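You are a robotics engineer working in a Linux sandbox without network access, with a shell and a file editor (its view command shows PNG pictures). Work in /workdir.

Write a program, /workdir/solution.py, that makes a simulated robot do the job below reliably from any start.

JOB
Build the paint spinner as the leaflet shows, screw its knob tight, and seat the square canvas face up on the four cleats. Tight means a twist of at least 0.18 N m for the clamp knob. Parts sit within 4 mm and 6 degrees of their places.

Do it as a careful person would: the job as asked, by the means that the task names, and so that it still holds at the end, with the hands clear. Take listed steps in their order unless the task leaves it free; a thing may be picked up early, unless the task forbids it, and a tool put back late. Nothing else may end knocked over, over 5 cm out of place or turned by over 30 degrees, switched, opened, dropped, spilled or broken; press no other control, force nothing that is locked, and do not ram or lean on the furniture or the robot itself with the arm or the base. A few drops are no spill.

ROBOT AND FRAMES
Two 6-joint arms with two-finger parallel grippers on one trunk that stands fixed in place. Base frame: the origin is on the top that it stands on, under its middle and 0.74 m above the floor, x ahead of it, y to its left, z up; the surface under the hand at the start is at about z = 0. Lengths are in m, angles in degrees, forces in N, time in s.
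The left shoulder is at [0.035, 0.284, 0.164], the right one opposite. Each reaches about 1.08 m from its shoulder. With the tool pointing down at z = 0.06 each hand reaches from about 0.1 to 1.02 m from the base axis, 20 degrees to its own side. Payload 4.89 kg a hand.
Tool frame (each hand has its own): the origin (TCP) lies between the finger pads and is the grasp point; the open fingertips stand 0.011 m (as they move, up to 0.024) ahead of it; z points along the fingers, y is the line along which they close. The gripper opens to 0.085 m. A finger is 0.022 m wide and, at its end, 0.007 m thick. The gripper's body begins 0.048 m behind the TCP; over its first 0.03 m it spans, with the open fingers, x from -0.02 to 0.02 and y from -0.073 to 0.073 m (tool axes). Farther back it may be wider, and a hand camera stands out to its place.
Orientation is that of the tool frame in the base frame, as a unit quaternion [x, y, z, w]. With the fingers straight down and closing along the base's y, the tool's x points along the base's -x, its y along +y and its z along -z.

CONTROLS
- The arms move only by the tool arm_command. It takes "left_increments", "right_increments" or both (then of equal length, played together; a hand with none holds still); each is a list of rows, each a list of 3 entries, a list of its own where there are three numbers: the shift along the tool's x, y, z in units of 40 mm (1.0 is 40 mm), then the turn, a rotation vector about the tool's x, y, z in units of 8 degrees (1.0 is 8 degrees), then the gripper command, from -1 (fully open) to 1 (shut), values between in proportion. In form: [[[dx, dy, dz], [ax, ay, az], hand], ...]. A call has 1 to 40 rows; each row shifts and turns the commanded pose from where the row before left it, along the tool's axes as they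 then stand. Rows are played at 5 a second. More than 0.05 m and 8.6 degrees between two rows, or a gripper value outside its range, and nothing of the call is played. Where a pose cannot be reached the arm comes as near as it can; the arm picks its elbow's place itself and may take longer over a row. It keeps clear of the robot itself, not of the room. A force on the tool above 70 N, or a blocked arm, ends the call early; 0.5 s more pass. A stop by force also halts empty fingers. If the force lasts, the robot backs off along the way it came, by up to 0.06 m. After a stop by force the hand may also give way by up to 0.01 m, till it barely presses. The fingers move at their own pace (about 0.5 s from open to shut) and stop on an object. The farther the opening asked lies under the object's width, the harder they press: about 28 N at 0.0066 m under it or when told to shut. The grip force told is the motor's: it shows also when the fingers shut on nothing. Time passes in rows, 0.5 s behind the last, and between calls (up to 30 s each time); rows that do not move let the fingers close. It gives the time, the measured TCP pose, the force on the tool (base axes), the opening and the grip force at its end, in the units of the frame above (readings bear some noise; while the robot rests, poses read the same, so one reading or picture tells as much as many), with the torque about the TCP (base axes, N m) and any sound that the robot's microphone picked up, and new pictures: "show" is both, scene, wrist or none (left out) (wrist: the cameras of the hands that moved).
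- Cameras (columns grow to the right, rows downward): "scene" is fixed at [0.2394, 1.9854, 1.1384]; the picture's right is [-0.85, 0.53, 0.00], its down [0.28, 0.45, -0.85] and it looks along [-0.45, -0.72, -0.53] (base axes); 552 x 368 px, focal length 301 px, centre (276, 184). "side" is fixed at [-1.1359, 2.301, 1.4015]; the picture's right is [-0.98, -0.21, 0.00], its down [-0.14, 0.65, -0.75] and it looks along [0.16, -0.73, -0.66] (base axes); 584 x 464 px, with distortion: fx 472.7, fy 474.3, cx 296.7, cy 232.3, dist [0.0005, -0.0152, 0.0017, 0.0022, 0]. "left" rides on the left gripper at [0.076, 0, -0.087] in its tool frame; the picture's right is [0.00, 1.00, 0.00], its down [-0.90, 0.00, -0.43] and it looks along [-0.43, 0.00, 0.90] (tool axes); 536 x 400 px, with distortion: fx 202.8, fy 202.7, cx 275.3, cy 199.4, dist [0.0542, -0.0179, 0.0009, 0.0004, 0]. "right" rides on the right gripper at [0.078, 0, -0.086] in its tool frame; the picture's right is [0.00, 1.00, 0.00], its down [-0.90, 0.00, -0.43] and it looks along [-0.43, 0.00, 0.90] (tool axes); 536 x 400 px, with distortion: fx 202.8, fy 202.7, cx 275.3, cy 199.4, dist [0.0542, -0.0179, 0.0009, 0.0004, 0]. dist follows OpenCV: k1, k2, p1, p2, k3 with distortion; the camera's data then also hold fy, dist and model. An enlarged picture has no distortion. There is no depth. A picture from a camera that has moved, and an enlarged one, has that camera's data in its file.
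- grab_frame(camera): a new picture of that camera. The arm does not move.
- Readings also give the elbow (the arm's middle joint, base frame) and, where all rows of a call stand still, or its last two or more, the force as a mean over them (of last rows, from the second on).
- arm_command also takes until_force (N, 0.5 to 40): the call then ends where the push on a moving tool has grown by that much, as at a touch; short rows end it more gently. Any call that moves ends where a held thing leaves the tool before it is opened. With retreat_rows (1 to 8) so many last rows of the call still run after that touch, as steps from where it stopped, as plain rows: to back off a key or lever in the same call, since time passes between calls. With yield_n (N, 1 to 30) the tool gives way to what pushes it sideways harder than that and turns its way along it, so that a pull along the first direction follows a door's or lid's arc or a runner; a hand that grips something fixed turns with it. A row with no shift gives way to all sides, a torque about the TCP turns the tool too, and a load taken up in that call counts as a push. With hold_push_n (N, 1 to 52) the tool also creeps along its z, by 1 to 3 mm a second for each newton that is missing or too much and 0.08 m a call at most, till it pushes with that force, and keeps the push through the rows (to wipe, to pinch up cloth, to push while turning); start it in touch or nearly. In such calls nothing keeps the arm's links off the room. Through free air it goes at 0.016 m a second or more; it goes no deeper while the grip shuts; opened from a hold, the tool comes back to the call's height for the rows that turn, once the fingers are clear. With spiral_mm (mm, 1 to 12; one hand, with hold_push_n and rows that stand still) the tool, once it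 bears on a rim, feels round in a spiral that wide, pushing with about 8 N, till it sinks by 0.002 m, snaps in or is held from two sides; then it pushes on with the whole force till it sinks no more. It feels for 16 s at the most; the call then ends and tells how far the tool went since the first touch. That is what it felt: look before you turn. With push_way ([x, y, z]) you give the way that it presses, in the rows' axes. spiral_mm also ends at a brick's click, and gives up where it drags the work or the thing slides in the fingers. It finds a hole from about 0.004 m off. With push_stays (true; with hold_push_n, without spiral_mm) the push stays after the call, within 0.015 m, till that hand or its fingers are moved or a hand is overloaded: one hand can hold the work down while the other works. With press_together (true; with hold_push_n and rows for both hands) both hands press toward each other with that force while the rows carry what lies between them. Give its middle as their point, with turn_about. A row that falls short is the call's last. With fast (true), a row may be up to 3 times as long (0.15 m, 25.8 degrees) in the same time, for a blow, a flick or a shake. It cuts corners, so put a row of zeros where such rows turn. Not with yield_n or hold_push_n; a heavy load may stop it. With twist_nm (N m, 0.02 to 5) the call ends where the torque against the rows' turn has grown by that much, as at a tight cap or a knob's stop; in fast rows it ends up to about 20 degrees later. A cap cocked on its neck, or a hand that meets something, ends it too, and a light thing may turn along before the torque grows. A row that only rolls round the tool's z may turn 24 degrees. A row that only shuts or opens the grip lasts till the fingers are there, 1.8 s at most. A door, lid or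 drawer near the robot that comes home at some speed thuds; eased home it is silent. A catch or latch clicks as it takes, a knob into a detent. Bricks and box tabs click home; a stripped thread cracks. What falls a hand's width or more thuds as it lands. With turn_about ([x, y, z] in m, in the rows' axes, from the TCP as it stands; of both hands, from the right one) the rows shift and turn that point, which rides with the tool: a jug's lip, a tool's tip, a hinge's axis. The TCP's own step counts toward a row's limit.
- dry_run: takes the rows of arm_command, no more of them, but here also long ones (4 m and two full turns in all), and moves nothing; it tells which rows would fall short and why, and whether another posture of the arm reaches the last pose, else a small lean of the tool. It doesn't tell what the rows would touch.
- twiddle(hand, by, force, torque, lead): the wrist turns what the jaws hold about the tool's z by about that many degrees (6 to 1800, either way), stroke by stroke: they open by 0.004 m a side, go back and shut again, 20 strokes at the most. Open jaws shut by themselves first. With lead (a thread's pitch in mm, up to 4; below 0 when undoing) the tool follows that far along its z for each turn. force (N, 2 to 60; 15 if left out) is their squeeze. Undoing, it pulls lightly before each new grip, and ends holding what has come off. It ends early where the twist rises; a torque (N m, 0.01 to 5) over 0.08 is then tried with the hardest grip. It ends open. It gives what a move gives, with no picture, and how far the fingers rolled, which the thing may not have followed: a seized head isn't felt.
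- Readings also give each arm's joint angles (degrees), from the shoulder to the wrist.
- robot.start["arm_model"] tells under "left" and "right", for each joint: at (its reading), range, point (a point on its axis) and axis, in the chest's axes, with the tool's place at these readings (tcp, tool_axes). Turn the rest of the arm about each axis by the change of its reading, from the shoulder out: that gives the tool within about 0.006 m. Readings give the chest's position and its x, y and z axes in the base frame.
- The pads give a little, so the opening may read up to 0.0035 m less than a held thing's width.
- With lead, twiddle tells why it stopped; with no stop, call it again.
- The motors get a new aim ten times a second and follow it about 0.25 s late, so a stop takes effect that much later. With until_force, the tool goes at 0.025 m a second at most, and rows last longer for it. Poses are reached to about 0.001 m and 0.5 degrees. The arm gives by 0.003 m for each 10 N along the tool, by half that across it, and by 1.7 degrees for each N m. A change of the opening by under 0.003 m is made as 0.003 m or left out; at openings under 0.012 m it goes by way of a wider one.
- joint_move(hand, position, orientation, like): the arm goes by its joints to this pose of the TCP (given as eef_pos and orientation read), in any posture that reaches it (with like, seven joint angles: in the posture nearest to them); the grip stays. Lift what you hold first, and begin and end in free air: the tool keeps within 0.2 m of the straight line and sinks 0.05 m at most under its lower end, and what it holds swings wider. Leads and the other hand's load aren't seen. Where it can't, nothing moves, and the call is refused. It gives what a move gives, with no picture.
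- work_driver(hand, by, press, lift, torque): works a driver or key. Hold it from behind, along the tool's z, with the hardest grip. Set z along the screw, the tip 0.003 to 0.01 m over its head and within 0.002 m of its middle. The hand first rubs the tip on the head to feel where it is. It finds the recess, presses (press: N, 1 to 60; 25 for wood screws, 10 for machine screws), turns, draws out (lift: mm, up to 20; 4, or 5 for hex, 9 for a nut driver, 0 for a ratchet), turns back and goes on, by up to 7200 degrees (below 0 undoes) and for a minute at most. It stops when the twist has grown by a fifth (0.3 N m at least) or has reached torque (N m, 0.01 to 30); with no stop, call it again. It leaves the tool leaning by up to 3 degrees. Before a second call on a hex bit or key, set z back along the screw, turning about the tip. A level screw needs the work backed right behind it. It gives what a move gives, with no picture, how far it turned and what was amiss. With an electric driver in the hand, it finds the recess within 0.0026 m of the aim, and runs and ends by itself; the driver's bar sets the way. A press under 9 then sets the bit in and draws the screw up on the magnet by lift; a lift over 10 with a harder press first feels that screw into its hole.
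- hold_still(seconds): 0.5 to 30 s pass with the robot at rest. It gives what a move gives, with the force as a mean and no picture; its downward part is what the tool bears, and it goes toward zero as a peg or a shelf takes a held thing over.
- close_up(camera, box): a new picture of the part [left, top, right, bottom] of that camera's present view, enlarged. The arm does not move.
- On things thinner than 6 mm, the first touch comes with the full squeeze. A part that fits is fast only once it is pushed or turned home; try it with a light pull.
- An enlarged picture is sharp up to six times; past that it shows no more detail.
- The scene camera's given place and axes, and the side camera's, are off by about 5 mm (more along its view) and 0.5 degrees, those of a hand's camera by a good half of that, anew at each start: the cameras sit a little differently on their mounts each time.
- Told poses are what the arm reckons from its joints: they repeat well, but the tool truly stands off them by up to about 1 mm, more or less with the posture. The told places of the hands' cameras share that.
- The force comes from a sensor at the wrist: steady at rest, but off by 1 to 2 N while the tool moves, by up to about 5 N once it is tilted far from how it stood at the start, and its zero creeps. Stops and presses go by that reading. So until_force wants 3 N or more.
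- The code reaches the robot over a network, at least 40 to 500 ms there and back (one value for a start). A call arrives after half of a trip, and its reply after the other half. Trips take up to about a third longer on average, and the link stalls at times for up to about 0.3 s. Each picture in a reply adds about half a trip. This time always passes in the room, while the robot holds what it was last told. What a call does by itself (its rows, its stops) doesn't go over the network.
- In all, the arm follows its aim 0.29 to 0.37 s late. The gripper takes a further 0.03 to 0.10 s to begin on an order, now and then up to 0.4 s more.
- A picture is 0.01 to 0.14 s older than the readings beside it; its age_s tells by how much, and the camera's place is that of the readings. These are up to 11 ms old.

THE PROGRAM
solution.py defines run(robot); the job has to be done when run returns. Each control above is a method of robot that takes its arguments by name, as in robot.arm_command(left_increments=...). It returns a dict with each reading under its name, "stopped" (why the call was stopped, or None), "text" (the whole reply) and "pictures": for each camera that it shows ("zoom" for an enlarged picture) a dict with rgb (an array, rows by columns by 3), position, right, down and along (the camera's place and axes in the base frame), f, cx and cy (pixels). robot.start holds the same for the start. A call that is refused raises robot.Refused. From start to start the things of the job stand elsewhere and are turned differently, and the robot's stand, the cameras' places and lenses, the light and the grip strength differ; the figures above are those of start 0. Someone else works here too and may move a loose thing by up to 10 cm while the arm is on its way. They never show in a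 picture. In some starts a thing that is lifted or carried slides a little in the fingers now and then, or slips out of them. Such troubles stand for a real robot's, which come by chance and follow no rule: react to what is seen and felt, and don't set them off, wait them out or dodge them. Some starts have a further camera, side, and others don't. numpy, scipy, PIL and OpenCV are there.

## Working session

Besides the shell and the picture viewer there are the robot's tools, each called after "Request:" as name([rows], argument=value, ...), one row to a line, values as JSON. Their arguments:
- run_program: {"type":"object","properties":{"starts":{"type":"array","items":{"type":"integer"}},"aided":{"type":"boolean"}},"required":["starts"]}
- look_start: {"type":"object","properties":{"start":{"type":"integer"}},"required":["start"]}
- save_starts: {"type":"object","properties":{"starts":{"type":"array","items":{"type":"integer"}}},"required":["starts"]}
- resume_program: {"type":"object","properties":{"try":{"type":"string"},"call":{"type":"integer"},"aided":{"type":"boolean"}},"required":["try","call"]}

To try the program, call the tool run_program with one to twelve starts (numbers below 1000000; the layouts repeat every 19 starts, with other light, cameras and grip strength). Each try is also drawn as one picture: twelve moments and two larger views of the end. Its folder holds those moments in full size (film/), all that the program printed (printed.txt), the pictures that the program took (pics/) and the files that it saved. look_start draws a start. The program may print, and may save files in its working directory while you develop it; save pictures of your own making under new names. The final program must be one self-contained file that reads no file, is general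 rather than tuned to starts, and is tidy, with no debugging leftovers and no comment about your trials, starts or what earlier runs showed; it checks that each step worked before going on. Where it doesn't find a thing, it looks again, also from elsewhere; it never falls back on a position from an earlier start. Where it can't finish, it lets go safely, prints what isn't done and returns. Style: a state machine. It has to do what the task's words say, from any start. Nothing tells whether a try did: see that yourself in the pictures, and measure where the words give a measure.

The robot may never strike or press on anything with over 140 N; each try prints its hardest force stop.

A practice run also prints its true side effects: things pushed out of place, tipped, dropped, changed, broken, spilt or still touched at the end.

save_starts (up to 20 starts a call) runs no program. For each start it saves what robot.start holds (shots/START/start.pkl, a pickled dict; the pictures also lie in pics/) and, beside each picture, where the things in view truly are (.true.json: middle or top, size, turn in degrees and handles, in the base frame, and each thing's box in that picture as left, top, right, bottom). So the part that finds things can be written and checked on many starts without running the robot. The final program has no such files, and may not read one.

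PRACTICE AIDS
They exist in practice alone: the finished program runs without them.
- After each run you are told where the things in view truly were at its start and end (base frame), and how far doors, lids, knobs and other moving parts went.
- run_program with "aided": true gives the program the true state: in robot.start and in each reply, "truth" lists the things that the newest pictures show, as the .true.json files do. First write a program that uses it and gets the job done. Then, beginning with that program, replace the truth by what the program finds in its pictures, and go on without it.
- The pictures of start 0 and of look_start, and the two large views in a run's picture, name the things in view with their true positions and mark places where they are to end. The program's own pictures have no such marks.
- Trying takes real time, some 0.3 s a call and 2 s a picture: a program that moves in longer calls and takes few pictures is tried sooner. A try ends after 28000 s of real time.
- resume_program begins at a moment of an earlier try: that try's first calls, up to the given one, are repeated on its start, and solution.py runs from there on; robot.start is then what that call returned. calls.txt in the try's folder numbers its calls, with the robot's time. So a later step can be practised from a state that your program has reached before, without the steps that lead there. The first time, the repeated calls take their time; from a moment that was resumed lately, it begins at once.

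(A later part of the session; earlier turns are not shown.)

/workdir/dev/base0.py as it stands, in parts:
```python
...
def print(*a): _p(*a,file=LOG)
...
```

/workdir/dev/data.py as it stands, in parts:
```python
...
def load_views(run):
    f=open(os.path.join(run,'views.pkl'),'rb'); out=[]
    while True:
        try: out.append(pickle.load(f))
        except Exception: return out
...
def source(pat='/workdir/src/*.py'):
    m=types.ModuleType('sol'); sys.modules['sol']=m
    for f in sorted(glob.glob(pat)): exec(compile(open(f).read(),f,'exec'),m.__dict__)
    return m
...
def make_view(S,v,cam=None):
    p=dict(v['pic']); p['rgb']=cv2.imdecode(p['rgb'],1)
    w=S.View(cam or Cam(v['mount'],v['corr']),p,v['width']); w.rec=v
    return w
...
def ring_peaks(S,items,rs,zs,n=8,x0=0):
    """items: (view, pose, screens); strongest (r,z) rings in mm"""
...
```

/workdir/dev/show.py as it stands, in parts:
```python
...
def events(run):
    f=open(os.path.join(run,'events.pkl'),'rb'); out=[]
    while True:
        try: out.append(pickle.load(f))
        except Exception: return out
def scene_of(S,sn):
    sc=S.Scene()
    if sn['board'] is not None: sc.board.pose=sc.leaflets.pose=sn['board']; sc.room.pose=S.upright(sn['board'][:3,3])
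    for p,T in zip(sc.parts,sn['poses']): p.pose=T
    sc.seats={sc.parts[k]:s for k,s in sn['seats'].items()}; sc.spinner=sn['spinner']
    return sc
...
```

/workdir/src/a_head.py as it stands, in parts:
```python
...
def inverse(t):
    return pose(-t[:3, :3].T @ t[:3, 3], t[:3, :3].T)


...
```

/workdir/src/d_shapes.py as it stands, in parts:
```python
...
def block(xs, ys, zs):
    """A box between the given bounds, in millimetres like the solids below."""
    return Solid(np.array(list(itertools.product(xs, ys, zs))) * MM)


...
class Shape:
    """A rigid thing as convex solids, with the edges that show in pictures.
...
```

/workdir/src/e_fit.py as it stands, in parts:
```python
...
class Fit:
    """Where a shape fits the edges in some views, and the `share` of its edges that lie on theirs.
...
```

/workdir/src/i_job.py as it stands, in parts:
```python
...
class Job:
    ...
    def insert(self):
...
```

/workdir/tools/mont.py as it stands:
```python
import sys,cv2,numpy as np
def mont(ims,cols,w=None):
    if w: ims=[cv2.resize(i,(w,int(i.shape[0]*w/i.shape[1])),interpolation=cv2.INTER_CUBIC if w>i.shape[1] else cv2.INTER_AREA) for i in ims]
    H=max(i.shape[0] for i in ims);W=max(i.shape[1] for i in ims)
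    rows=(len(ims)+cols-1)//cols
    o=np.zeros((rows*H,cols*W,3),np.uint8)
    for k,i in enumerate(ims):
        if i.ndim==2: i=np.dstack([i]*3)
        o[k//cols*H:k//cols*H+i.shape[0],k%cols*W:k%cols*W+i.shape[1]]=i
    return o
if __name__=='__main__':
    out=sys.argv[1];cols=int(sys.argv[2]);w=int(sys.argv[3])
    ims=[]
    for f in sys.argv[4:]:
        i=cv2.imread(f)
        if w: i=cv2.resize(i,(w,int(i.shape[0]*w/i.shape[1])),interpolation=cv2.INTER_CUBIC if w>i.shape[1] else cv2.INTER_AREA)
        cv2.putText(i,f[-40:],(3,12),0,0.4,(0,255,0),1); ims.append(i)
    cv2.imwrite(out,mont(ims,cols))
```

```bash
cd /workdir; cat build.sh dev/rec.py dev/trace.py dev/resume.py dev/x_go.py dev/show.py tools/ed.py; ls dev tools runs
```

```text
#!/bin/sh
# ./build.sh [dev] [extra files]
cd /workdir
if [ "$1" = dev ]; then shift; cat src/*.py dev/rec.py dev/trace.py "$@" > solution.py; else cat src/*.py > solution.py; fi
python3 -c "import ast;ast.parse(open('solution.py').read())" && wc -l solution.py

# ---- development only
import pickle, time, traceback
np.set_printoptions(precision=4,suppress=True,linewidth=200)
LOG=open('log.txt','w',buffering=1)
def log(*a): print(*a,file=LOG)
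VIEWS=open('views.pkl','wb'); NV=[0]; TRUTH={}; TAG=['']; NC=[0]
_call=Rig.call
def call(self,control,**kw):
    r=_call(self,control,**kw); NC[0]+=1
    if r.get('truth') and r.get('pictures'): TRUTH['last']=r['truth']
    if control=='close_up':
        arm=self.left if kw['camera']=='left' else self.right
        p=dict(r['pictures']['zoom']); p['rgb']=cv2.imencode('.png',np.ascontiguousarray(p['rgb']))[1]
        pickle.dump(dict(i=NV[0],tag=TAG[0],pic=p,hand=arm.name,mount=arm.camera.mount,corr=arm.camera.correction,width=arm.width,truth=r.get('truth'),q=arm.joints,call=NC[0]),VIEWS); VIEWS.flush(); NV[0]+=1
    elif control!='dry_run':
        opt={k:v for k,v in kw.items() if 'increments' not in k and k not in('push_way','like','position','orientation')}
        extra=[x for x in r['text'].split('\n') if not x.startswith(('left_','right_','chest','time_s','head','left joints','right joints','stopped'))]
        if opt or r['stopped'] or extra:
            h=kw.get('hand') or ('left' if 'left_increments' in kw else 'right')
            st=r['stopped']; st='TOUCH' if st and 'changed by as much' in st else st
            log(f'  #{NC[0]}',control[:7],h,opt,r[h+'_eef_pos'],'F',r[h+'_contact_force'],'w',r[h+'_width'],st or '',extra or '')
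    return r
Rig.call=call
_rig=Rig.__init__
def rig_init(self,robot):
    pickle.dump(dict(robot.start),open('start.pkl','wb')); _rig(self,robot)
Rig.__init__=rig_init
NAMES={'foot':'spinner foot','bearing':'thrust bearing','hub':'spinner hub','washer':'brass washer','knob':'clamp knob','cleat':'canvas cleat','canvas':'square canvas'}
FITS=[]; EV=open('events.pkl','wb')
_fit=Fit.__init__
def fit_init(self,*a,**k): _fit(self,*a,**k); FITS.append(self.share)
Fit.__init__=fit_init
def vs(part):
    if part.pose is None: return part.name+' None'
    L=[t for t in TRUTH.get('last',[]) if t['name']==NAMES.get(part.name,part.name)]
    o='%s %s t%.0f y%.0f'%(part.name,(part.middle*1e3).round(1),tilt_of(part.pose),yaw_of(part.pose))
    if L:
        t=min(L,key=lambda t:norm(t['centre']-part.middle)); o+=' | err %s t%s y%s'%(((part.middle-t['centre'])*1e3).round(1),t['tilt'],t['yaw'])
    return o
def snap(sc,arms): return dict(board=sc.board.pose,poses=[p.pose for p in sc.parts],seats={sc.parts.index(p):s for p,s in sc.seats.items()},spinner=sc.spinner,arms={a.name:dict(tool=a.tool,aim=a.aim,q=a.joints,width=a.width,load=a.load and sc.parts.index(a.load),grip=a.grip) for a in arms})
def wrap_look(name):
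    f=getattr(Lookout,name); static=isinstance(Lookout.__dict__[name],staticmethod)
    def g(self,*a,**k):
        TAG[0]=name; del FITS[:]; sc=self.scene; r='EXC'; n0=NV[0]; before=snap(sc,self.arms)
        part=next((x for x in a if isinstance(x,Thing)),None)
        if name=='gauge': part=a[0].load; g0=a[0].grip
        if name in('locate','calibrate'): part=sc.hub if sc.hub in sc.seats else sc.foot
        try: r=f(*a,**k) if static else f(self,*a,**k); return r
        finally:
            x=''
            if name=='gauge': x='d %s r %s w %.1f'%(((apply(a[0].grip,part.shape.middle)-apply(g0,part.shape.middle))*1e3).round(1),turn_vector(a[0].grip[:3,:3]@g0[:3,:3].T).round(1),a[0].width*1e3)
            if part: log('   ',name,'v%d'%(NV[0]-1),'sh %.2f'%max(FITS+[0]),r if isinstance(r,(bool,np.bool_,str)) else '',vs(part),x)
            pickle.dump(dict(kind=name,v0=n0,v1=NV[0],part=part and sc.parts.index(part),before=before,after=snap(sc,self.arms),share=max(FITS+[0]),result=r if isinstance(r,(bool,np.bool_,str)) else None),EV); EV.flush()
    setattr(Lookout,name,g)
for n in('sweep','calibrate','inspect','gauge','locate','is_seated'): wrap_look(n)
def wrap_state(name):
    f=getattr(Job,name)
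    def g(self):
        log(name.upper(),self.steps[0].shape.name if self.steps else '','#%d'%NC[0],'t%.0f'%self.rig.readings['time_s'],'cpu%.0f'%time.process_time())
        pickle.dump(dict(kind=name.upper(),call=NC[0],steps=len(self.steps),before=snap(self.scene,self.rig.arms)),EV); EV.flush()
        try: r=f(self)
        except Trouble as t: log('TROUBLE',name,t); raise
        except Exception: log(traceback.format_exc()); raise
        if name=='plan' and r is State.APPROACH: log('    plan',self.arm.name,'detour' if self.detour else '','cost %.1f+%.1f lean %d/%d w %d'%(self.pick.cost,self.put.cost,lean_of(self.pick.there.tool),lean_of(self.put.there.tool),self.grasp_plan.width*1e3),self.pick.there.q.round(),self.put.there.q.round())
        if name=='survey': log('    ',[(p.name,None if p.pose is None else ((p.middle*1e3).round().astype(int).tolist(),int(tilt_of(p.pose)))) for p in self.scene.parts if p not in self.scene.seats])
        return r
    setattr(Job,name,g)
for s in State:
    if s is not State.END: wrap_state(s.name.lower())
import glob, os
def _all(f):
    f=open(f,'rb'); out=[]
    while True:
        try: out.append(pickle.load(f))
        except Exception: return out
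def restore(robot,run,call,kind=None):
    d='/workdir/runs/'+run
    class R0: start=pickle.load(open(d+'/start.pkl' if os.path.exists(d+'/start.pkl') else '/workdir/shots/%s/start.pkl'%run.split('start')[1],'rb'))
    job=Job(R0); job.rig.robot=robot; job.rig.call('hold_still',seconds=0.5); NC[0]=call+1
    e=[e for e in _all(d+'/events.pkl') if e.get('call')==call and kind in(None,e['kind'])][0]; sn=e['before']; sc=job.scene
    sc.board.pose=sc.leaflets.pose=sn['board']; sc.room.pose=upright(sn['board'][:3,3])
    for p,T in zip(sc.parts,sn['poses']): p.pose=T
    sc.seats={sc.parts[k]:s for k,s in sn['seats'].items()}; sc.spinner=sn['spinner']
    V=_all(d+'/views.pkl')
    for a in job.rig.arms:
        s=sn['arms'][a.name]; a.aim=s['aim']; a.grip=s['grip']; a.load=s['load'] and sc.parts[s['load']]; a.opening=0 if a.load else s['width']
        a.camera.correction=[v for v in V if v['hand']==a.name][-1]['corr']
        if a.load: job.arm,job.part=a,a.load
    job.uncalibrated=[]; job.steps=job.steps[len(job.steps)-e['steps']:]; job.pilot.choose_parks(job.rig.arms)
    return job
def run(robot):
    job=restore(robot,RUN,CALL); job.start=lambda: STATE; job.run()
"""python3 dev/show.py RUN kinds|v1,v2 [cols width] -> /tmp/m.png with fitted outlines"""
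import sys; sys.path.insert(0,'/workdir/dev')
from data import *
def events(run):
    f=open(os.path.join(run,'events.pkl'),'rb'); out=[]
    while True:
        try: out.append(pickle.load(f))
        except Exception: return out
def scene_of(S,sn):
    sc=S.Scene()
    if sn['board'] is not None: sc.board.pose=sc.leaflets.pose=sn['board']; sc.room.pose=S.upright(sn['board'][:3,3])
    for p,T in zip(sc.parts,sn['poses']): p.pose=T
    sc.seats={sc.parts[k]:s for k,s in sn['seats'].items()}; sc.spinner=sn['spinner']
    return sc
def rundir(r): return glob.glob('/workdir/runs/%03d_start%s'%(int(r.split('_')[0]),r.split('_')[1]))[0]
if __name__=='__main__':
    S=source(); ims=[]; cols,w=4,400
    for a in sys.argv[1:]:
        if ':' not in a: cols,w=map(int,a.split('x')); continue
        run,sel=a.split(':'); sel=sel.split(','); R=load_views(rundir(run))
        for e in events(rundir(run)):
            if 'v0' not in e: continue
            for i in range(e['v0'],e['v1']) or [e['v1']-1]:
                if e['kind'] in sel or str(i) in sel:
                    v=make_view(S,R[i]); im=bgr(v); sc=scene_of(S,e['after']); s0=scene_of(S,e['before'])
                    P=[sc.parts.index(p) for p in sc.seats] if e['kind']=='locate' else [e['part']] if e['part'] is not None else []
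                    for k in P:
                        if sc.parts[k].pose is not None: draw_outline(S,im,v,sc.parts[k].shape,sc.parts[k].pose)
                        elif s0.parts[k].pose is not None: draw_outline(S,im,v,sc.parts[k].shape,s0.parts[k].pose,(255,0,255))
                    ims.append(label(im,'%s v%d %s %.2f'%(run,i,e['kind'],e['share'])))
    cv2.imwrite('/tmp/m.png',mont(ims,cols,w))
def sub(f,a,b,n=1):
    f='/workdir/'+f; s=open(f).read(); assert s.count(a)>=1,(f,a); assert n==0 or s.count(a)==1,('many',f,a); open(f,'w').write(s.replace(a,b))
def between(f,a,z,b):
    """replace from a up to (not including) z"""
    f='/workdir/'+f; s=open(f).read(); assert s.count(a)==1,(f,a,s.count(a)); i=s.index(a); j=s.index(z,i+1) if z else len(s); open(f,'w').write(s[:i]+b+s[j:])
dev:
base0.py
corr.pkl
data.py
found.pkl
rec.py
resume.py
show.py
t_calib.py
t_dims.py
t_dims2.py
t_find.py
t_parts.py
t_plan.py
trace.py
x_dry.py
x_go.py
x_hand.py
x_ins.py
x_survey.py

runs:
002_start1
003_start17
004_start1
005_start1
006_start1
007_start1
008_start1
009_start1
010_start1
011_start1
012_start17
013_start0
013_start1
013_start2
013_start3
013_start4
013_start5
013_start6
013_start7
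013_start8
013_start9
014_start10
014_start11
014_start12
014_start13
014_start14
014_start15
014_start16
014_start17
014_start18
015_start4
016_start4
017_start4
017_start6
018_start4
018_start6
019_start6
020_start6
021_start4

tools:
ed.py
mont.py
```

```bash
cd /workdir; cat dev/data.py; cat dev/t_dims2.py; cat dev/x_ins.py; tail -60 runs/021_start4/log.txt | cut -c1-230
```

```text
"""offline access to recorded runs"""
import pickle, glob, os, sys, types
import numpy as np, cv2
np.set_printoptions(precision=4,suppress=True,linewidth=200)
def load_views(run):
    f=open(os.path.join(run,'views.pkl'),'rb'); out=[]
    while True:
        try: out.append(pickle.load(f))
        except Exception: return out
def survey_run(s): return glob.glob(f'/workdir/runs/01[34]_start{s}')[0]
def all_truth(views):
    T={}
    for v in views:
        for t in v['truth'] or []: T[(t['name'],tuple(np.round(np.array(t['centre'])/0.004)))]=t
    return list(T.values())
def source(pat='/workdir/src/*.py'):
    m=types.ModuleType('sol'); sys.modules['sol']=m
    for f in sorted(glob.glob(pat)): exec(compile(open(f).read(),f,'exec'),m.__dict__)
    return m
class Cam:
    def __init__(s,mount,corr): s.mount=mount; s.correction=corr
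def make_view(S,v,cam=None):
    p=dict(v['pic']); p['rgb']=cv2.imdecode(p['rgb'],1)
    w=S.View(cam or Cam(v['mount'],v['corr']),p,v['width']); w.rec=v
    return w
sys.path.insert(0,'/workdir/tools')
from mont import mont
def draw_solids(S,im,view,shape,T,col=(0,255,0),k=1):
    for so in shape.solids:
        P=S.apply(T,so.skin(0.02)); P=P[S.apply(S.inverse(view.pose),P)[:,2]>0.01]
        if len(P)>2: cv2.polylines(im,[cv2.convexHull(((view.project(P)+.5)*k*16-8).astype(np.int32))],True,col,1,cv2.LINE_AA,4)
def draw_outline(S,im,view,shape,T,col=(0,255,0),k=1):
    P,_=shape.outline(S.apply(S.inverse(T),view.eye))
    for p in (view.project(S.apply(T,P))+.5)*k-.5:
        if abs(p).max()<5000: cv2.circle(im,(int(p[0]*16),int(p[1]*16)),14,col,-1,cv2.LINE_AA,4)
def bgr(view,k=1): return cv2.resize(view.rgb[...,::-1].copy(),None,fx=k,fy=k,interpolation=cv2.INTER_CUBIC)
def label(im,t,sc=0.6): cv2.putText(im,str(t),(4,int(28*sc)),0,sc,(0,0,0),3); cv2.putText(im,str(t),(4,int(28*sc)),0,sc,(0,255,0),1); return im
def ring_peaks(S,items,rs,zs,n=8,x0=0):
    """items: (view, pose, screens); strongest (r,z) rings in mm"""
    from scipy.ndimage import maximum_filter
    A=np.linspace(0,2*np.pi,90,endpoint=False); rim=np.c_[np.cos(A),np.sin(A),0*A]; tan=np.cross([0,0,1],rim)
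    H=np.zeros((len(zs),len(rs))); N=H+1e-6
    for v,T in items:
        ax,ay=v.slopes(1.4)
        for i,z in enumerate(zs):
            P=S.apply(T,(rs[:,None,None]*rim+[x0,0,z])*1e-3); p=v.project(P); t=S.unit(v.project(P+1e-4*tan@T[:3,:3].T)-p)
            gx,gy=S.sample(ax,p),S.sample(ay,p)
            a=((gx*t[...,1:]-gy*t[...,:1])**2).sum(2); b=((gx*t[...,:1]+gy*t[...,1:])**2).sum(2)
            H[i]+=(a**.25-b**.25).sum(1); N[i]+=v.inside(p).sum(1)
    H/=N; I=np.argwhere(H==maximum_filter(H,(9,7))); I=sorted(I,key=lambda k:-H[tuple(k)])[:n]
    return [(round(float(rs[j]),2),round(float(zs[i]),2),round(float(H[i,j]),2)) for i,j in I]
def true_things(S,T):
    SH={'spinner foot':S.FOOT,'thrust bearing':S.BEARING,'spinner hub':S.HUB,'brass washer':S.WASHER,'clamp knob':S.KNOB,'canvas cleat':S.CLEAT,'lower arm':S.LOWER_ARM,'upper arm':S.UPPER_ARM,'square canvas':S.CANVAS}
    out=[]
    for t in T:
        if t['name'] in SH:
            sh=SH[t['name']]; Q=S.turn((0,0,t['yaw']))
            if sh is S.CANVAS and t['tilt']>80: Q=S.turn((0,0,t['yaw']+90))@S.turn((0,-90,0))
            th=S.Thing(sh,S.pose(t['centre']-Q@sh.middle,Q)); th.truth=t; out.append(th)
    return out
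import sys,time,pickle; sys.path.insert(0,'/workdir/dev')
from show import *
from multiprocessing import Pool
S=source(); cv2.setNumThreads(1)
Shape,Solid,MM=S.Shape,S.Solid,1e-3
def bearing(r,c,rh,b0,b1): return Shape('b',turned=[[(r-c,0),(r,c),(r,10-c),(r-c,10)]],rings=[(0,rh,10),(0,r,b0),(0,r,b1)])
def washer(r,c,rh): return Shape('w',turned=[[(r-c,0),(r,c),(r,4-c),(r-c,4)]],rings=[(0,rh,4)])
def knob(r,z0,r2,rh): return Shape('k',turned=[[(9,0),(9,z0)],[(r,z0),(r2,16)]],rings=[(0,rh,16)])
def cleat(z1,rb,z2,rf,rf2,z3,rn,z4,rt,z5): return Shape('c',turned=[[(2.5,0),(3.9,1.7),(3.9,z1)],[(rb,z1),(rb,z2)],[(rf,z2),(rf2,z3)],[(rn,z3),(rn,z4),(rt,z5)]])
M={'bearing':(bearing,[16,.6,7.5,3.4,6.6]),'washer':(washer,[15.5,.5,5.5]),'knob':(knob,[17.6,4,17.3,4.3]),'cleat':(cleat,[11,9.3,34.3,13.4,13.2,38.3,4.9,45.3,2.1,48.3])}
def items_of(name,runs):
    out=[]
    for d in runs:
        R=load_views(d); last=None
        for e in events(d):
            if e['kind'] in('inspect','gauge','is_seated') and e['share']>.5:
                sc=scene_of(S,e['after' if e['kind']!='gauge' else 'before']); p=sc.parts[e['part']]
                if p.name==name and p.pose is not None and (e['kind']!='gauge' or last=='inspect'):
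                    T=p.pose.copy()
                    if e['kind']=='is_seated':
                        if name=='knob' or not e['result']: continue
                        T=S.upright(T[:3,3],S.yaw_of(T)); T[2,3]=0.009+[s for s in S.LEAFLET if s.shape is p.shape][0].seat[2,3]
                    out.append((e['kind'],[make_view(S,R[e['v0'] if e['v1']>e['v0'] else e['v1']-1])],T,sc.known(p)))
                last=e['kind']
    return out
def bias(sh,items):
    B={}
    for k,v,g,sc in items:
        f=S.Fit(v,sh,g,(.003,.003,.003,1,1,1),sc); B.setdefault(k,[]).append((f.pose[2,3]-g[2,3])*1e3)
    return {k:'%.2f+-%.2f'%(np.median(b),np.std(b)) for k,b in B.items()}
def tune(name):
    make,x=M[name]; items=items_of(name,RUNS)[:24]
    def score(x):
        sh=make(*x); return np.mean([S.Fit(v,sh,g,(.003,.003,.00005,.5,.5,0),sc,reach=0.001).share for k,v,g,sc in items])
    x=np.array(x,float); best=b0=score(x); o=[name,'now',bias([p for p in S.Scene().parts if p.name==name][0].shape,items),'\n start',bias(make(*x),items)]
    for st in(.3,.1):
        for i in range(len(x)):
            for d in(st,-st):
                ok=False
                while 1:
                    y=x.copy(); y[i]+=d
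                    if y[i]<=0.05: break
                    sc=score(y)
                    if sc>best+3e-4: best,x,ok=sc,y,True
                    else: break
                if ok: break
    return o+['\n %.3f->%.3f'%(b0,best),dict(zip(make.__code__.co_varnames,np.round(x,2).tolist())),bias(make(*x),items)]
if __name__=='__main__':
    RUNS=sorted(glob.glob(sys.argv[1]))
    with Pool(2) as P:
        for o in P.map(tune,list(M)): print(*o)
def run(robot):
    job=restore(robot,RUN,CALL,'INSERT'); arm,part,step=job.arm,job.part,job.step; top=arm.aim
    for name,opt in METHODS:
        for off in OFFS:
            job.lookout.gauge(arm); job.lookout.locate(arm)
            goal=most_like(part.shape,job.goals()[0],part.pose); there=goal@upright(np.r_[off[:2],0]*MM,off[2])@inverse(arm.grip)
            arm.settle(shifted(there,(step.entry+0.004)*UP)); e0=(part.pose[:3,3]-goal[:3,3])*1e3
            arm.move(shifted(there,-0.001*UP),step=0.002,**opt); e1=(part.pose[:3,3]-goal[:3,3])*1e3
            log('RES',name,off,e0.round(1),e1.round(1),arm.force,'turn',turn_vector(arm.tool[:3,:3]@there[:3,:3].T).round(1),'foot',(job.scene.spinner[:2,3]*1e3).round(1))
            if 'yield_n' in opt: arm.aim=arm.tool
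            arm.move(shifted(arm.aim,0.03*UP),step=0.005); arm.glide(top)
  #273 hold_st right {'seconds': 1.0} [0.2875, 0.0053, 0.1978] F [0.4, -0.2, -1.4] w 0.027  
CARRY cleat #273 t701 cpu3
    gauge v15 sh 0.85  cleat [288.9   5.9 171.9] t0 y107 | err [-1.1 -0.1  0.9] t1 y-72.0 d [0.2 0.1 0. ] r [-0.   0.1 -0. ] w 27.0
INSERT cleat #275 t702 cpu3
    gauge v16 sh 0.86  cleat [288.8   5.9 171.9] t0 y107 | err [-1.2 -0.1  0.9] t1 y-72.0 d [-0.1 -0.  -0. ] r [-0. -0.  0.] w 27.0
    locate v17 sh 0.68  hub [320.9  66.3  72.7] t0 y62 | err [ 0.9  0.3 -0.3] t0 y151.0 
  #279 hold_st right {'seconds': 0.6} [0.2874, 0.0054, 0.1418] F [-0.2, -0.4, -0.3] w 0.027  
  #281 hold_st right {'seconds': 0.6} [0.2874, 0.0055, 0.1344] F [-0.2, -1.1, 3.3] w 0.027  
TROUBLE insert the cleat did not go onto its seat
RECOVER cleat #283 t712 cpu3
  #284 hold_st right {'seconds': 1.0} [0.2876, 0.0054, 0.1977] F [-0.3, 0.4, -0.6] w 0.027  
CARRY cleat #284 t714 cpu3
    gauge v18 sh 0.86  cleat [289.    5.8 171.9] t0 y107 | err [-1.  -0.2  0.9] t1 y-72.0 d [ 0.1 -0.1 -0. ] r [ 0.  0. -0.] w 27.0
INSERT cleat #286 t715 cpu3
    gauge v19 sh 0.88  cleat [289.    5.9 171.8] t0 y107 | err [-1.  -0.1  0.8] t1 y-72.0 d [-0.  0.  0.] r [-0.  0.  0.] w 27.0
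    locate v20 sh 0.67  hub [320.8  66.3  72.7] t0 y62 | err [ 0.8  0.3 -0.3] t0 y151.0 
  #292 hold_st right {'seconds': 0.6} [0.2877, 0.0047, 0.1413] F [0.2, -0.1, -0.9] w 0.027  
  #294 hold_st right {'seconds': 0.6} [0.2869, 0.0035, 0.1344] F [-2.1, -4.0, 3.9] w 0.027  
TROUBLE insert the cleat did not go onto its seat
RECOVER cleat #296 t727 cpu4
  #297 hold_st right {'seconds': 1.0} [0.2873, 0.0043, 0.1973] F [-0.2, 1.1, -0.8] w 0.027  
CARRY cleat #297 t729 cpu4
    gauge v21 sh 0.86  cleat [289.    5.  171.5] t0 y107 | err [-1.  -0.   0.5] t0 y-72.0 d [-0.3  0.1 -0. ] r [-0.   0.2 -0. ] w 27.0
INSERT cleat #299 t730 cpu4
    gauge v22 sh 0.86  cleat [289.    4.9 171.6] t0 y108 | err [-1.  -0.1  0.6] t1 y-72.0 d [-0.  -0.1 -0.1] r [ 0.  -0.1 -0. ] w 27.0
    locate v23 sh 0.68  hub [321.   66.4  72.7] t0 y62 | err [ 1.   0.4 -0.3] t0 y151.0 
  #303 hold_st right {'seconds': 0.6} [0.2866, 0.0048, 0.1416] F [0.3, 0.5, 0.1] w 0.027  
  #305 hold_st right {'seconds': 0.6} [0.2866, 0.0038, 0.1339] F [-2.8, -5.1, 3.8] w 0.027  
TROUBLE insert the cleat did not go onto its seat
RECOVER cleat #307 t740 cpu4
  #308 hold_st right {'seconds': 1.0} [0.2864, 0.0048, 0.1977] F [-0.2, 0.1, -1.3] w 0.027  
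CARRY cleat #308 t741 cpu4
    gauge v24 sh 0.86  cleat [287.8   5.1 171.7] t1 y108 | err [-1.2  0.1  0.7] t0 y-72.0 d [ 0.5 -0.2  0.2] r [ 0.1  0.9 -0. ] w 27.0
INSERT cleat #310 t743 cpu4
    gauge v25 sh 0.85  cleat [288.1   5.3 171.8] t0 y107 | err [-0.9  0.3  0.8] t1 y-72.0 d [-0.   0.1 -0.1] r [-0.1  0.1  0. ] w 27.0
    locate v26 sh 0.69  hub [320.8  66.4  72.7] t0 y62 | err [ 0.8  0.4 -0.3] t0 y151.0 
  #314 hold_st right {'seconds': 0.6} [0.2864, 0.0048, 0.1418] F [0.4, 0.2, -0.8] w 0.027  
  #316 hold_st right {'seconds': 0.6} [0.2856, 0.0041, 0.134] F [-2.6, -4.4, 5.0] w 0.027  
TROUBLE insert the cleat did not go onto its seat
RECOVER cleat #318 t752 cpu5
  #319 hold_st right {'seconds': 1.0} [0.2862, 0.0047, 0.1972] F [0.5, 0.5, -1.4] w 0.027  
CARRY cleat #319 t754 cpu5
    gauge v27 sh 0.85  cleat [287.9   5.3 171.4] t0 y107 | err [-1.1  0.3  0.4] t0 y-72.0 d [ 0.1  0.2 -0. ] r [ 0.1  0.5 -0. ] w 27.0
INSERT cleat #321 t755 cpu5
    gauge v28 sh 0.86  cleat [288.    5.5 171.4] t0 y107 | err [-1.   0.5  0.4] t1 y-72.0 d [-0.   0.2 -0.1] r [-0.1 -0.1  0. ] w 27.0
    locate v29 sh 0.69  hub [321.   66.6  72.7] t0 y62 | err [ 1.   0.6 -0.3] t0 y150.0 
  #325 hold_st right {'seconds': 0.6} [0.2862, 0.0051, 0.1417] F [0.4, 0.5, -0.1] w 0.027  
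  #327 hold_st right {'seconds': 0.6} [0.2858, 0.0039, 0.1334] F [-1.5, -4.8, 4.9] w 0.027  
TROUBLE insert the cleat did not go onto its seat
RECOVER cleat #329 t765 cpu5
  #330 hold_st right {'seconds': 1.0} [0.2861, 0.0055, 0.197] F [0.5, 0.0, -0.4] w 0.027  
CARRY cleat #330 t766 cpu5
    gauge v30 sh 0.84  cleat [287.7   6.  171.5] t1 y107 | err [-1.3  0.   0.5] t1 y-72.0 d [ 0.4 -0.1 -0.2] r [-0.   1.1  0. ] w 27.0
INSERT cleat #332 t768 cpu5
    gauge v31 sh 0.86  cleat [288.    6.4 171.5] t0 y107 | err [-1.   0.4  0.5] t1 y-73.0 d [-0.1  0.2  0. ] r [ 0.  0. -0.] w 27.0
    locate v32 sh 0.70  hub [320.8  66.7  72.7] t0 y62 | err [ 0.8  0.7 -0.3] t0 y150.0 
  #336 hold_st right {'seconds': 0.6} [0.2859, 0.0052, 0.1414] F [-0.4, -0.7, -0.2] w 0.027  
  #338 hold_st right {'seconds': 0.6} [0.2859, 0.0042, 0.1337] F [-2.4, -4.4, 5.0] w 0.027  
TROUBLE insert the cleat did not go onto its seat
GIVE_UP cleat #340 t777 cpu5
```

```bash
cd /workdir; export OMP_NUM_THREADS=1 OPENBLAS_NUM_THREADS=1; cat > dev/t_arm.py <<'EOF'
import sys; sys.path.insert(0,'/workdir/dev')
from show import *
S=source(); cv2.setNumThreads(1)
items=[]
for d in sorted(glob.glob('runs/01[78]_*')):
    R=load_views(d)
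    for e in events(d):
        if e['kind'] in('inspect','gauge') and e['share']>.5:
            sc=scene_of(S,e['after']); p=sc.parts[e['part']]
            if 'arm' in p.name: items.append((e['kind'],p.name,make_view(S,R[e['v0']]),p.pose))
print(len(items))
for x in (48,69,90,111):
    for s in (1,-1):
        o=[]
        for k,n,v,T in items:
            sh=S.Shape('h',bulk=[S.block((s*x-1,s*x+1),(-1,1),(0,1))],rings=[(s*x,4.2,10.7),(s*x,5.5,12)])
            f=S.Fit([v],sh,T,(.002,.002,0,0,0,0))
            if f.share>.5 and f.count>30: o.append((S.inverse(T)@f.pose)[:2,3]*1e3)
        o=np.array(o); print(s*x,len(o),np.median(o,0).round(2) if len(o) else '',o.std(0).round(2) if len(o) else '')
for x in (48,69,-48,-69): print(x,ring_peaks(S,[(v,T) for k,n,v,T in items],np.arange(3,7,.1),np.arange(8,14,.2),4,x))
EOF
python3 dev/t_arm.py; python3 dev/show.py 21_4:31,32 2x700
```

```text
18
48 18 [-0.34  0.02] [0.38 0.05]
-48 16 [0.22 0.03] [0.5  0.09]
69 10 [0.05 0.  ] [0.38 0.11]
-69 14 [-0.26  0.03] [0.57 0.08]
90 7 [-0.16  0.01] [0.29 0.08]
-90 12 [0.02 0.04] [0.64 0.06]
111 7 [-0.17  0.03] [0.3  0.06]
-111 11 [0.04 0.04] [0.72 0.07]
48 [(4.3, 10.8, 2.76)]
69 [(4.2, 10.4, 3.09)]
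-48 [(4.3, 10.8, 2.35)]
-69 [(4.2, 10.8, 2.91)]
```

View /tmp/m.png

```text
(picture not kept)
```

```bash
cd /workdir; export OMP_NUM_THREADS=1 OPENBLAS_NUM_THREADS=1; grep -n "ARM_HOLES\|CLEAT_HOLE" src/*.py; grep -n "calibrate" runs/01[78]_*/log.txt | cut -c1-200; grep -n "inspect\|gauge\|locate\|is_seated" runs/018_start4/log.txt | cut -c1-170 | head -70
```

```text
src/d_shapes.py:122:CLEAT_HOLE = 68.6 * MM              # from the middle of an arm to its second hole
src/d_shapes.py:123:ARM_HOLES = (47.6, 68.6, 89.6, 110.6)
src/d_shapes.py:138:                 rings=[(s * x, r, z) for s in (-1, 1) for x in ARM_HOLES for r, z in ((5.5, 12), (4.3, 0))]
src/i_job.py:19:           *[step(CLEAT, 67, 11, fall=2, out=CLEAT_HOLE * heading(azimuth)) for azimuth in (0, 180, 90, 270)],
runs/017_start4/log.txt:3:    calibrate v13 sh 0.99  foot [319.6  65.5  37. ] t0 y0 | err [-0.4  0.5 -0. ] t0 y-90.0 
runs/017_start4/log.txt:4:    calibrate v19 sh 0.99  foot [320.7  65.8  37. ] t0 y0 | err [ 0.7  0.8 -0. ] t0 y-90.0 
runs/017_start6/log.txt:3:    calibrate v13 sh 1.00  foot [424.5  56.3  37. ] t0 y0 | err [-0.5  1.3  0. ] t0 y-18.0 
runs/017_start6/log.txt:4:    calibrate v19 sh 0.99  foot [425.3  55.9  37. ] t0 y0 | err [ 0.3  0.9 -0. ] t0 y-18.0 
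runs/018_start4/log.txt:3:    calibrate v13 sh 0.99  foot [319.5  65.4  37. ] t0 y0 | err [-0.5  0.4  0. ] t0 y-90.0 
runs/018_start4/log.txt:4:    calibrate v19 sh 0.99  foot [320.7  65.9  37. ] t0 y0 | err [ 0.7  0.9 -0. ] t0 y-90.0 
runs/018_start6/log.txt:3:    calibrate v13 sh 1.00  foot [424.7  56.3  37. ] t0 y0 | err [-0.3  1.3 -0. ] t0 y-18.0 
runs/018_start6/log.txt:4:    calibrate v19 sh 0.99  foot [425.3  56.   37. ] t0 y0 | err [ 0.3  1.  -0. ] t0 y-18.0 
9:    inspect v20 sh 0.84 True bearing [238.1 192.6  14. ] t0 y5 | err [0.1 0.6 0. ] t0 y-71.0 
14:    gauge v21 sh 0.83  bearing [238.8 192.9  52.1] t1 y5 | err [-0.2  0.9 -0.9] t0 y-60.0 d [-1.   0.   0.4] r [-0.1 -0.9 -0. ] w 29.6
16:    gauge v22 sh 0.84  bearing [320.1  65.7 108.1] t1 y30 | err [ 0.1  0.7 -0.9] t1 y-35.0 d [-0.3 -0.   0.2] r [-0.  -0.3  0. ] w 29.6
17:    locate v23 sh 0.70  foot [320.6  65.6  37. ] t0 y0 | err [ 0.6  0.6 -0. ] t0 y-90.0 
21:    locate v24 sh 0.62  foot [320.7  65.6  37. ] t0 y0 | err [ 0.7  0.6 -0. ] t0 y-90.0 
22:    is_seated v24 sh 0.83 True bearing [319.8  65.5  39. ] t1 y-0 | err [-0.2  0.5  1. ] t0 y-35.0 
38:    inspect v25 sh 0.70 True hub [204.3 370.9  38.6] t0 y55 | err [ 0.3  0.9 -0.4] t0 y-35.0 
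43:    gauge v26 sh 0.71  hub [228.4 367.8 106.7] t1 y54 | err [-0.6  0.8 -0.3] t1 y-36.0 d [-0.6 -1.4  1. ] r [0.6 0.2 0.3] w 58.1
45:    gauge v27 sh 0.70  hub [321.   68.3 143.8] t0 y-120 | err [ 1.   0.3 -0.2] t1 y150.0 d [-0.2  1.5 -0. ] r [0.1 0.2 0.1] w 58.1
46:    locate v28 sh 0.59  foot [320.6  65.9  37. ] t0 y60 | err [ 0.6  0.9 -0. ] t0 y-90.0 
49:    locate v29 sh 0.64  foot [321.5  65.7  37. ] t0 y60 | err [ 1.5  0.7 -0. ] t0 y-90.0 
50:    is_seated v29 sh 0.74 True hub [320.8  66.1  71.8] t0 y60 | err [ 0.8  1.1 -1.2] t0 y150.0 
54:    inspect v30 sh 0.64 True lower arm [345.4 432.7  15.1] t0 y75 | err [-0.6  0.7  0.1] t0 y75.0 
59:    gauge v31 sh 0.68  lower arm [344.3 432.3  55.6] t0 y75 | err [-0.7  0.3  0.6] t0 y75.0 d [ 0.1  0.4 -0.4] r [-0.1  0.3 -0.2] w 22.0
61:    gauge v32 sh 0.66  lower arm [319.2  66.3 151. ] t1 y60 | err [-0.8  1.3  1. ] t1 y60.0 d [-0.1 -0.  -0.2] r [-0.   0.1 -0.1] w 22.0
62:    locate v33 sh 0.68  hub [319.6  66.   72.7] t0 y60 | err [-0.4  1.  -0.3] t0 y150.0 
65:    locate v34 sh 0.75  hub [319.5  65.9  72.7] t0 y60 | err [-0.5  0.9 -0.3] t0 y150.0 
66:    is_seated v34 sh 0.72 True lower arm [319.2  65.9  82.3] t1 y60 | err [-0.8  0.9  1.3] t0 y60.0 
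70:    inspect v35 sh 0.69 True upper arm [444.7 376.5  15. ] t0 y94 | err [-0.3  0.5 -0. ] t0 y-86.0 
75:    gauge v36 sh 0.77  upper arm [444.  375.5  55. ] t0 y94 | err [-0.  -0.5 -0. ] t0 y-87.0 d [-0.7 -0.7 -0. ] r [ 0.1 -0.1  0. ] w 22.0
77:    gauge v37 sh 0.69  upper arm [320.4  66.  151.7] t1 y150 | err [ 0.4 -0.  -0.3] t0 y-30.0 d [ 0.3  0.2 -0.2] r [0.1 0.5 0.1] w 22.0
78:    locate v38 sh 0.59  hub [319.9  65.5  72.7] t0 y60 | err [-0.1  0.5 -0.3] t0 y150.0 
81:    locate v39 sh 0.62  hub [319.8  65.5  72.7] t0 y60 | err [-0.2  0.5 -0.3] t0 y150.0 
82:    is_seated v39 sh 0.74 True upper arm [319.6  65.8  80.3] t0 y150 | err [-0.4  0.8 -0.7] t0 y-30.0 
86:    inspect v40 sh 0.91 True washer [ 244.2 -114.3   19. ] t0 y-4 | err [-0.8  0.7 -0. ] t0 y-90.0 
91:    gauge v41 sh 0.90  washer [ 246.5 -114.5   52.2] t1 y-4 | err [ 1.5  0.5 -3.8] t0 y-89.0 d [-2.2 -0.   3.2] r [ 0.1 -1.2  0. ] w 30.0
93:    gauge v42 sh 0.86  washer [318.4  66.2 163.4] t3 y-46 | err [ 0.4 -0.8 -2.6] t1 y-131.0 d [ 0.8 -0.4 -0.7] r [ 0.2  2.7 -0. ] w 30.0
94:    locate v43 sh 0.70  hub [319.4  65.5  72.7] t0 y60 | err [-0.6  0.5 -0.3] t0 y150.0 
97:    locate v44 sh 0.67  hub [319.4  65.5  72.7] t0 y60 | err [-0.6  0.5 -0.3] t0 y150.0 
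98:    is_seated v44 sh 0.87 True washer [319.7  65.   87.2] t1 y60 | err [ 0.7 -0.  -1.8] t0 y-133.0 
102:    inspect v45 sh 0.74 True knob [205.3  42.5  17. ] t0 y0 | err [-0.7  0.5  0. ] t0 y-63.0 
107:    gauge v46 sh 0.82  knob [206.3  43.   59.3] t1 y-0 | err [ 0.3  1.  -0.7] t0 y-63.0 d [-1.1  0.4  1. ] r [-0.2  1.1  0. ] w 32.7
109:    gauge v47 sh 0.82  knob [319.2  65.2 176. ] t1 y-60 | err [ 0.2 -0.8 -2. ] t1 y-124.0 d [-0.1 -0.2  1.1] r [ 0.8 -0.2 -0. ] w 32.7
110:    locate v48 sh 0.69  hub [319.2  65.3  72.7] t0 y60 | err [-0.8  0.3 -0.3] t0 y150.0 
113:    locate v49 sh 0.67  hub [318.8  65.9  72.7] t0 y60 | err [-1.2  0.9 -0.3] t0 y150.0 
114:    is_seated v49 sh 0.78 True knob [318.9  65.8 105.9] t1 y60 | err [-1.1  0.8 -0.1] t0 y-127.0 
116:    locate v50 sh 0.59  hub [320.   66.4  72.7] t0 y60 | err [ 0.   1.4 -0.3] t0 y150.0 
121:    locate v51 sh 0.68  hub [321.1  65.7  72.7] t0 y62 | err [ 1.1  0.7 -0.3] t0 y151.0 
122:    is_seated v51 sh 0.77 True knob [321.2  65.6  98.4] t0 y62 | err [ 1.2  0.6 -0.6] t0 y-146.0 
126:    inspect v52 sh 0.90 True cleat [460.6 166.9  33.2] t0 y-6 | err [-0.4 -0.1  0.2] t0 y-105.0 
131:    gauge v53 sh 0.83  cleat [459.6 168.1  82.9] t1 y-6 | err [-1.4  1.1 -2.1] t1 y-105.0 d [-1.5  0.4  2.2] r [ 0.6  0.5 -0. ] w 27.0
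133:    gauge v54 sh 0.86  cleat [352.  126.2 173.1] t0 y-163 | err [-0.  -0.8 -1.9] t1 y98.0 d [ 1.  -0.8  0.1] r [0.1 0.2 0. ] w 27.0
134:    locate v55 sh 0.72  hub [320.   65.6  72.7] t0 y62 | err [-0.   0.6 -0.3] t0 y151.0 
136:    locate v56 sh 0.73  hub [319.9  65.8  72.7] t0 y62 | err [-0.1  0.8 -0.3] t0 y151.0 
137:    is_seated v56 sh 0.83 True cleat [352.8 125.8  98.8] t1 y62 | err [-0.2  0.8 -1.2] t0 y100.0 
141:    inspect v57 sh 0.89 True cleat [ 375.6 -306.6   33.1] t0 y-6 | err [0.6 1.4 0.1] t0 y175.0 
146:    gauge v58 sh 0.84  cleat [ 375.1 -307.7   83. ] t0 y-6 | err [ 0.1  0.3 -2. ] t0 y175.0 d [-1.1  0.1  2.1] r [-0.2  0.3  0. ] w 27.0
148:    gauge v59 sh 0.84  cleat [287.2   5.5 173. ] t0 y107 | err [ 1.2  0.5 -1. ] t0 y-72.0 d [-0.9 -0.2 -0.3] r [ 0.1  0.4 -0. ] w 27.0
149:    locate v60 sh 0.67  hub [321.   65.9  72.7] t0 y62 | err [ 1.   0.9 -0.3] t0 y151.0 
153:    gauge v61 sh 0.84  cleat [287.7   5.7 172. ] t3 y107 | err [ 0.7  0.7 -1. ] t2 y-73.0 d [ 0.8  0.3 -0.1] r [-0.2  2.9  0. ] w 27.0
155:    gauge v62 sh 0.86  cleat [288.7   5.4 172.1] t0 y107 | err [ 0.7  1.4 -1.9] t1 y-73.0 d [-0.4  0.1  0.3] r [-0.1 -0.1  0. ] w 27.0
156:    locate v63 sh 0.69  hub [320.3  66.3  72.7] t0 y62 | err [ 0.3  1.3 -0.3] t0 y151.0 
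160:    gauge v64 sh 0.84  cleat [287.9   5.2 171.8] t1 y107 | err [ 0.9  0.2 -1.2] t1 y-73.0 d [ 0.4 -0.5 -0.2] r [ 0.1  1.4 -0. ] w 27.0
162:    gauge v65 sh 0.86  cleat [288.1   5.5 171.9] t0 y107 | err [ 1.1  0.5 -1.1] t1 y-72.0 d [ 0.1  0.2 -0.1] r [-0.1 -0.1  0. ] w 27.0
163:    locate v66 sh 0.70  hub [320.7  66.4  72.7] t0 y62 | err [ 0.7  0.4 -0.3] t0 y151.0 
167:    gauge v67 sh 0.85  cleat [287.9   5.4 171. ] t0 y107 | err [ 0.9  0.4 -1. ] t1 y-72.0 d [ 0.1 -0.1  0.2] r [ 0.1  0.1 -0. ] w 27.0
169:    gauge v68 sh 0.86  cleat [287.8   5.4 171.7] t0 y107 | err [ 0.8  0.4 -1.3] t1 y-72.0 d [-0.   0.1  0. ] r [-0.1  0.   0. ] w 27.0
170:    locate v69 sh 0.70  hub [320.6  66.3  72.7] t0 y62 | err [ 0.6  0.3 -0.3] t0 y151.0 
174:    gauge v70 sh 0.85  cleat [287.6   5.3 171.5] t1 y107 | err [ 0.6  0.3 -1.5] t1 y-72.0 d [ 0.4 -0.2 -0.1] r [ 0.2  1.3 -0. ] w 27.0
176:    gauge v71 sh 0.87  cleat [287.9   5.5 171.7] t0 y107 | err [ 0.9  0.5 -1.3] t0 y-72.0 d [-0.1  0.  -0.2] r [-0.2 -0.1  0. ] w 27.0
177:    locate v72 sh 0.68  hub [320.8  66.3  72.7] t0 y61 | err [ 0.8  0.3 -0.3] t0 y150.0 
181:    gauge v73 sh 0.86  cleat [287.1   6.1 172.1] t1 y107 | err [ 1.1  1.1 -0.9] t1 y-72.0 d [ 0.3  0.3 -0.1] r [ 0.1  1.5 -0. ] w 27.0
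183:    gauge v74 sh 0.84  cleat [287.5   6.5 171.9] t0 y107 | err [ 0.5  0.5 -1.1] t1 y-73.0 d [0.1 0.1 0.1] r [ 0. -0. -0.] w 27.0
184:    locate v75 sh 0.69  hub [320.8  66.7  72.7] t0 y61 | err [ 0.8  0.7 -0.3] t0 y149.0 
188:    gauge v76 sh 0.82  cleat [286.8   6.6 171.8] t3 y107 | err [ 0.8  0.6 -1.2] t3 y-73.0 d [ 0.4 -0.5 -0.2] r [ 0.2  3.  -0. ] w 27.0
190:    gauge v77 sh 0.83  cleat [287.2   7.1 171.8] t0 y121 | err [ 1.2  1.1 -1.2] t0 y-59.0 d [0.1 0.1 0.3] r [ 0.   0.1 -0. ] w 27.0
191:    locate v78 sh 0.72  hub [321.1  66.7  72.7] t0 y60 | err [ 1.1  0.7 -0.3] t0 y148.0 
195:    gauge v79 sh 0.83  cleat [286.5   7.6 171.5] t0 y120 | err [ 0.5  0.6 -1.5] t0 y-59.0 d [ 0.1  0.1 -0.3] r [-0.1  0.   0. ] w 27.0
197:    gauge v80 sh 0.83  cleat [286.7   7.7 171.5] t0 y120 | err [ 0.7  0.7 -1.5] t1 y-60.0 d [-0.1  0.1 -0.1] r [ 0.   0.1 -0. ] w 27.0
198:    locate v81 sh 0.71  hub [320.9  67.   72.7] t0 y60 | err [-0.1  1.  -0.3] t0 y148.0 
```

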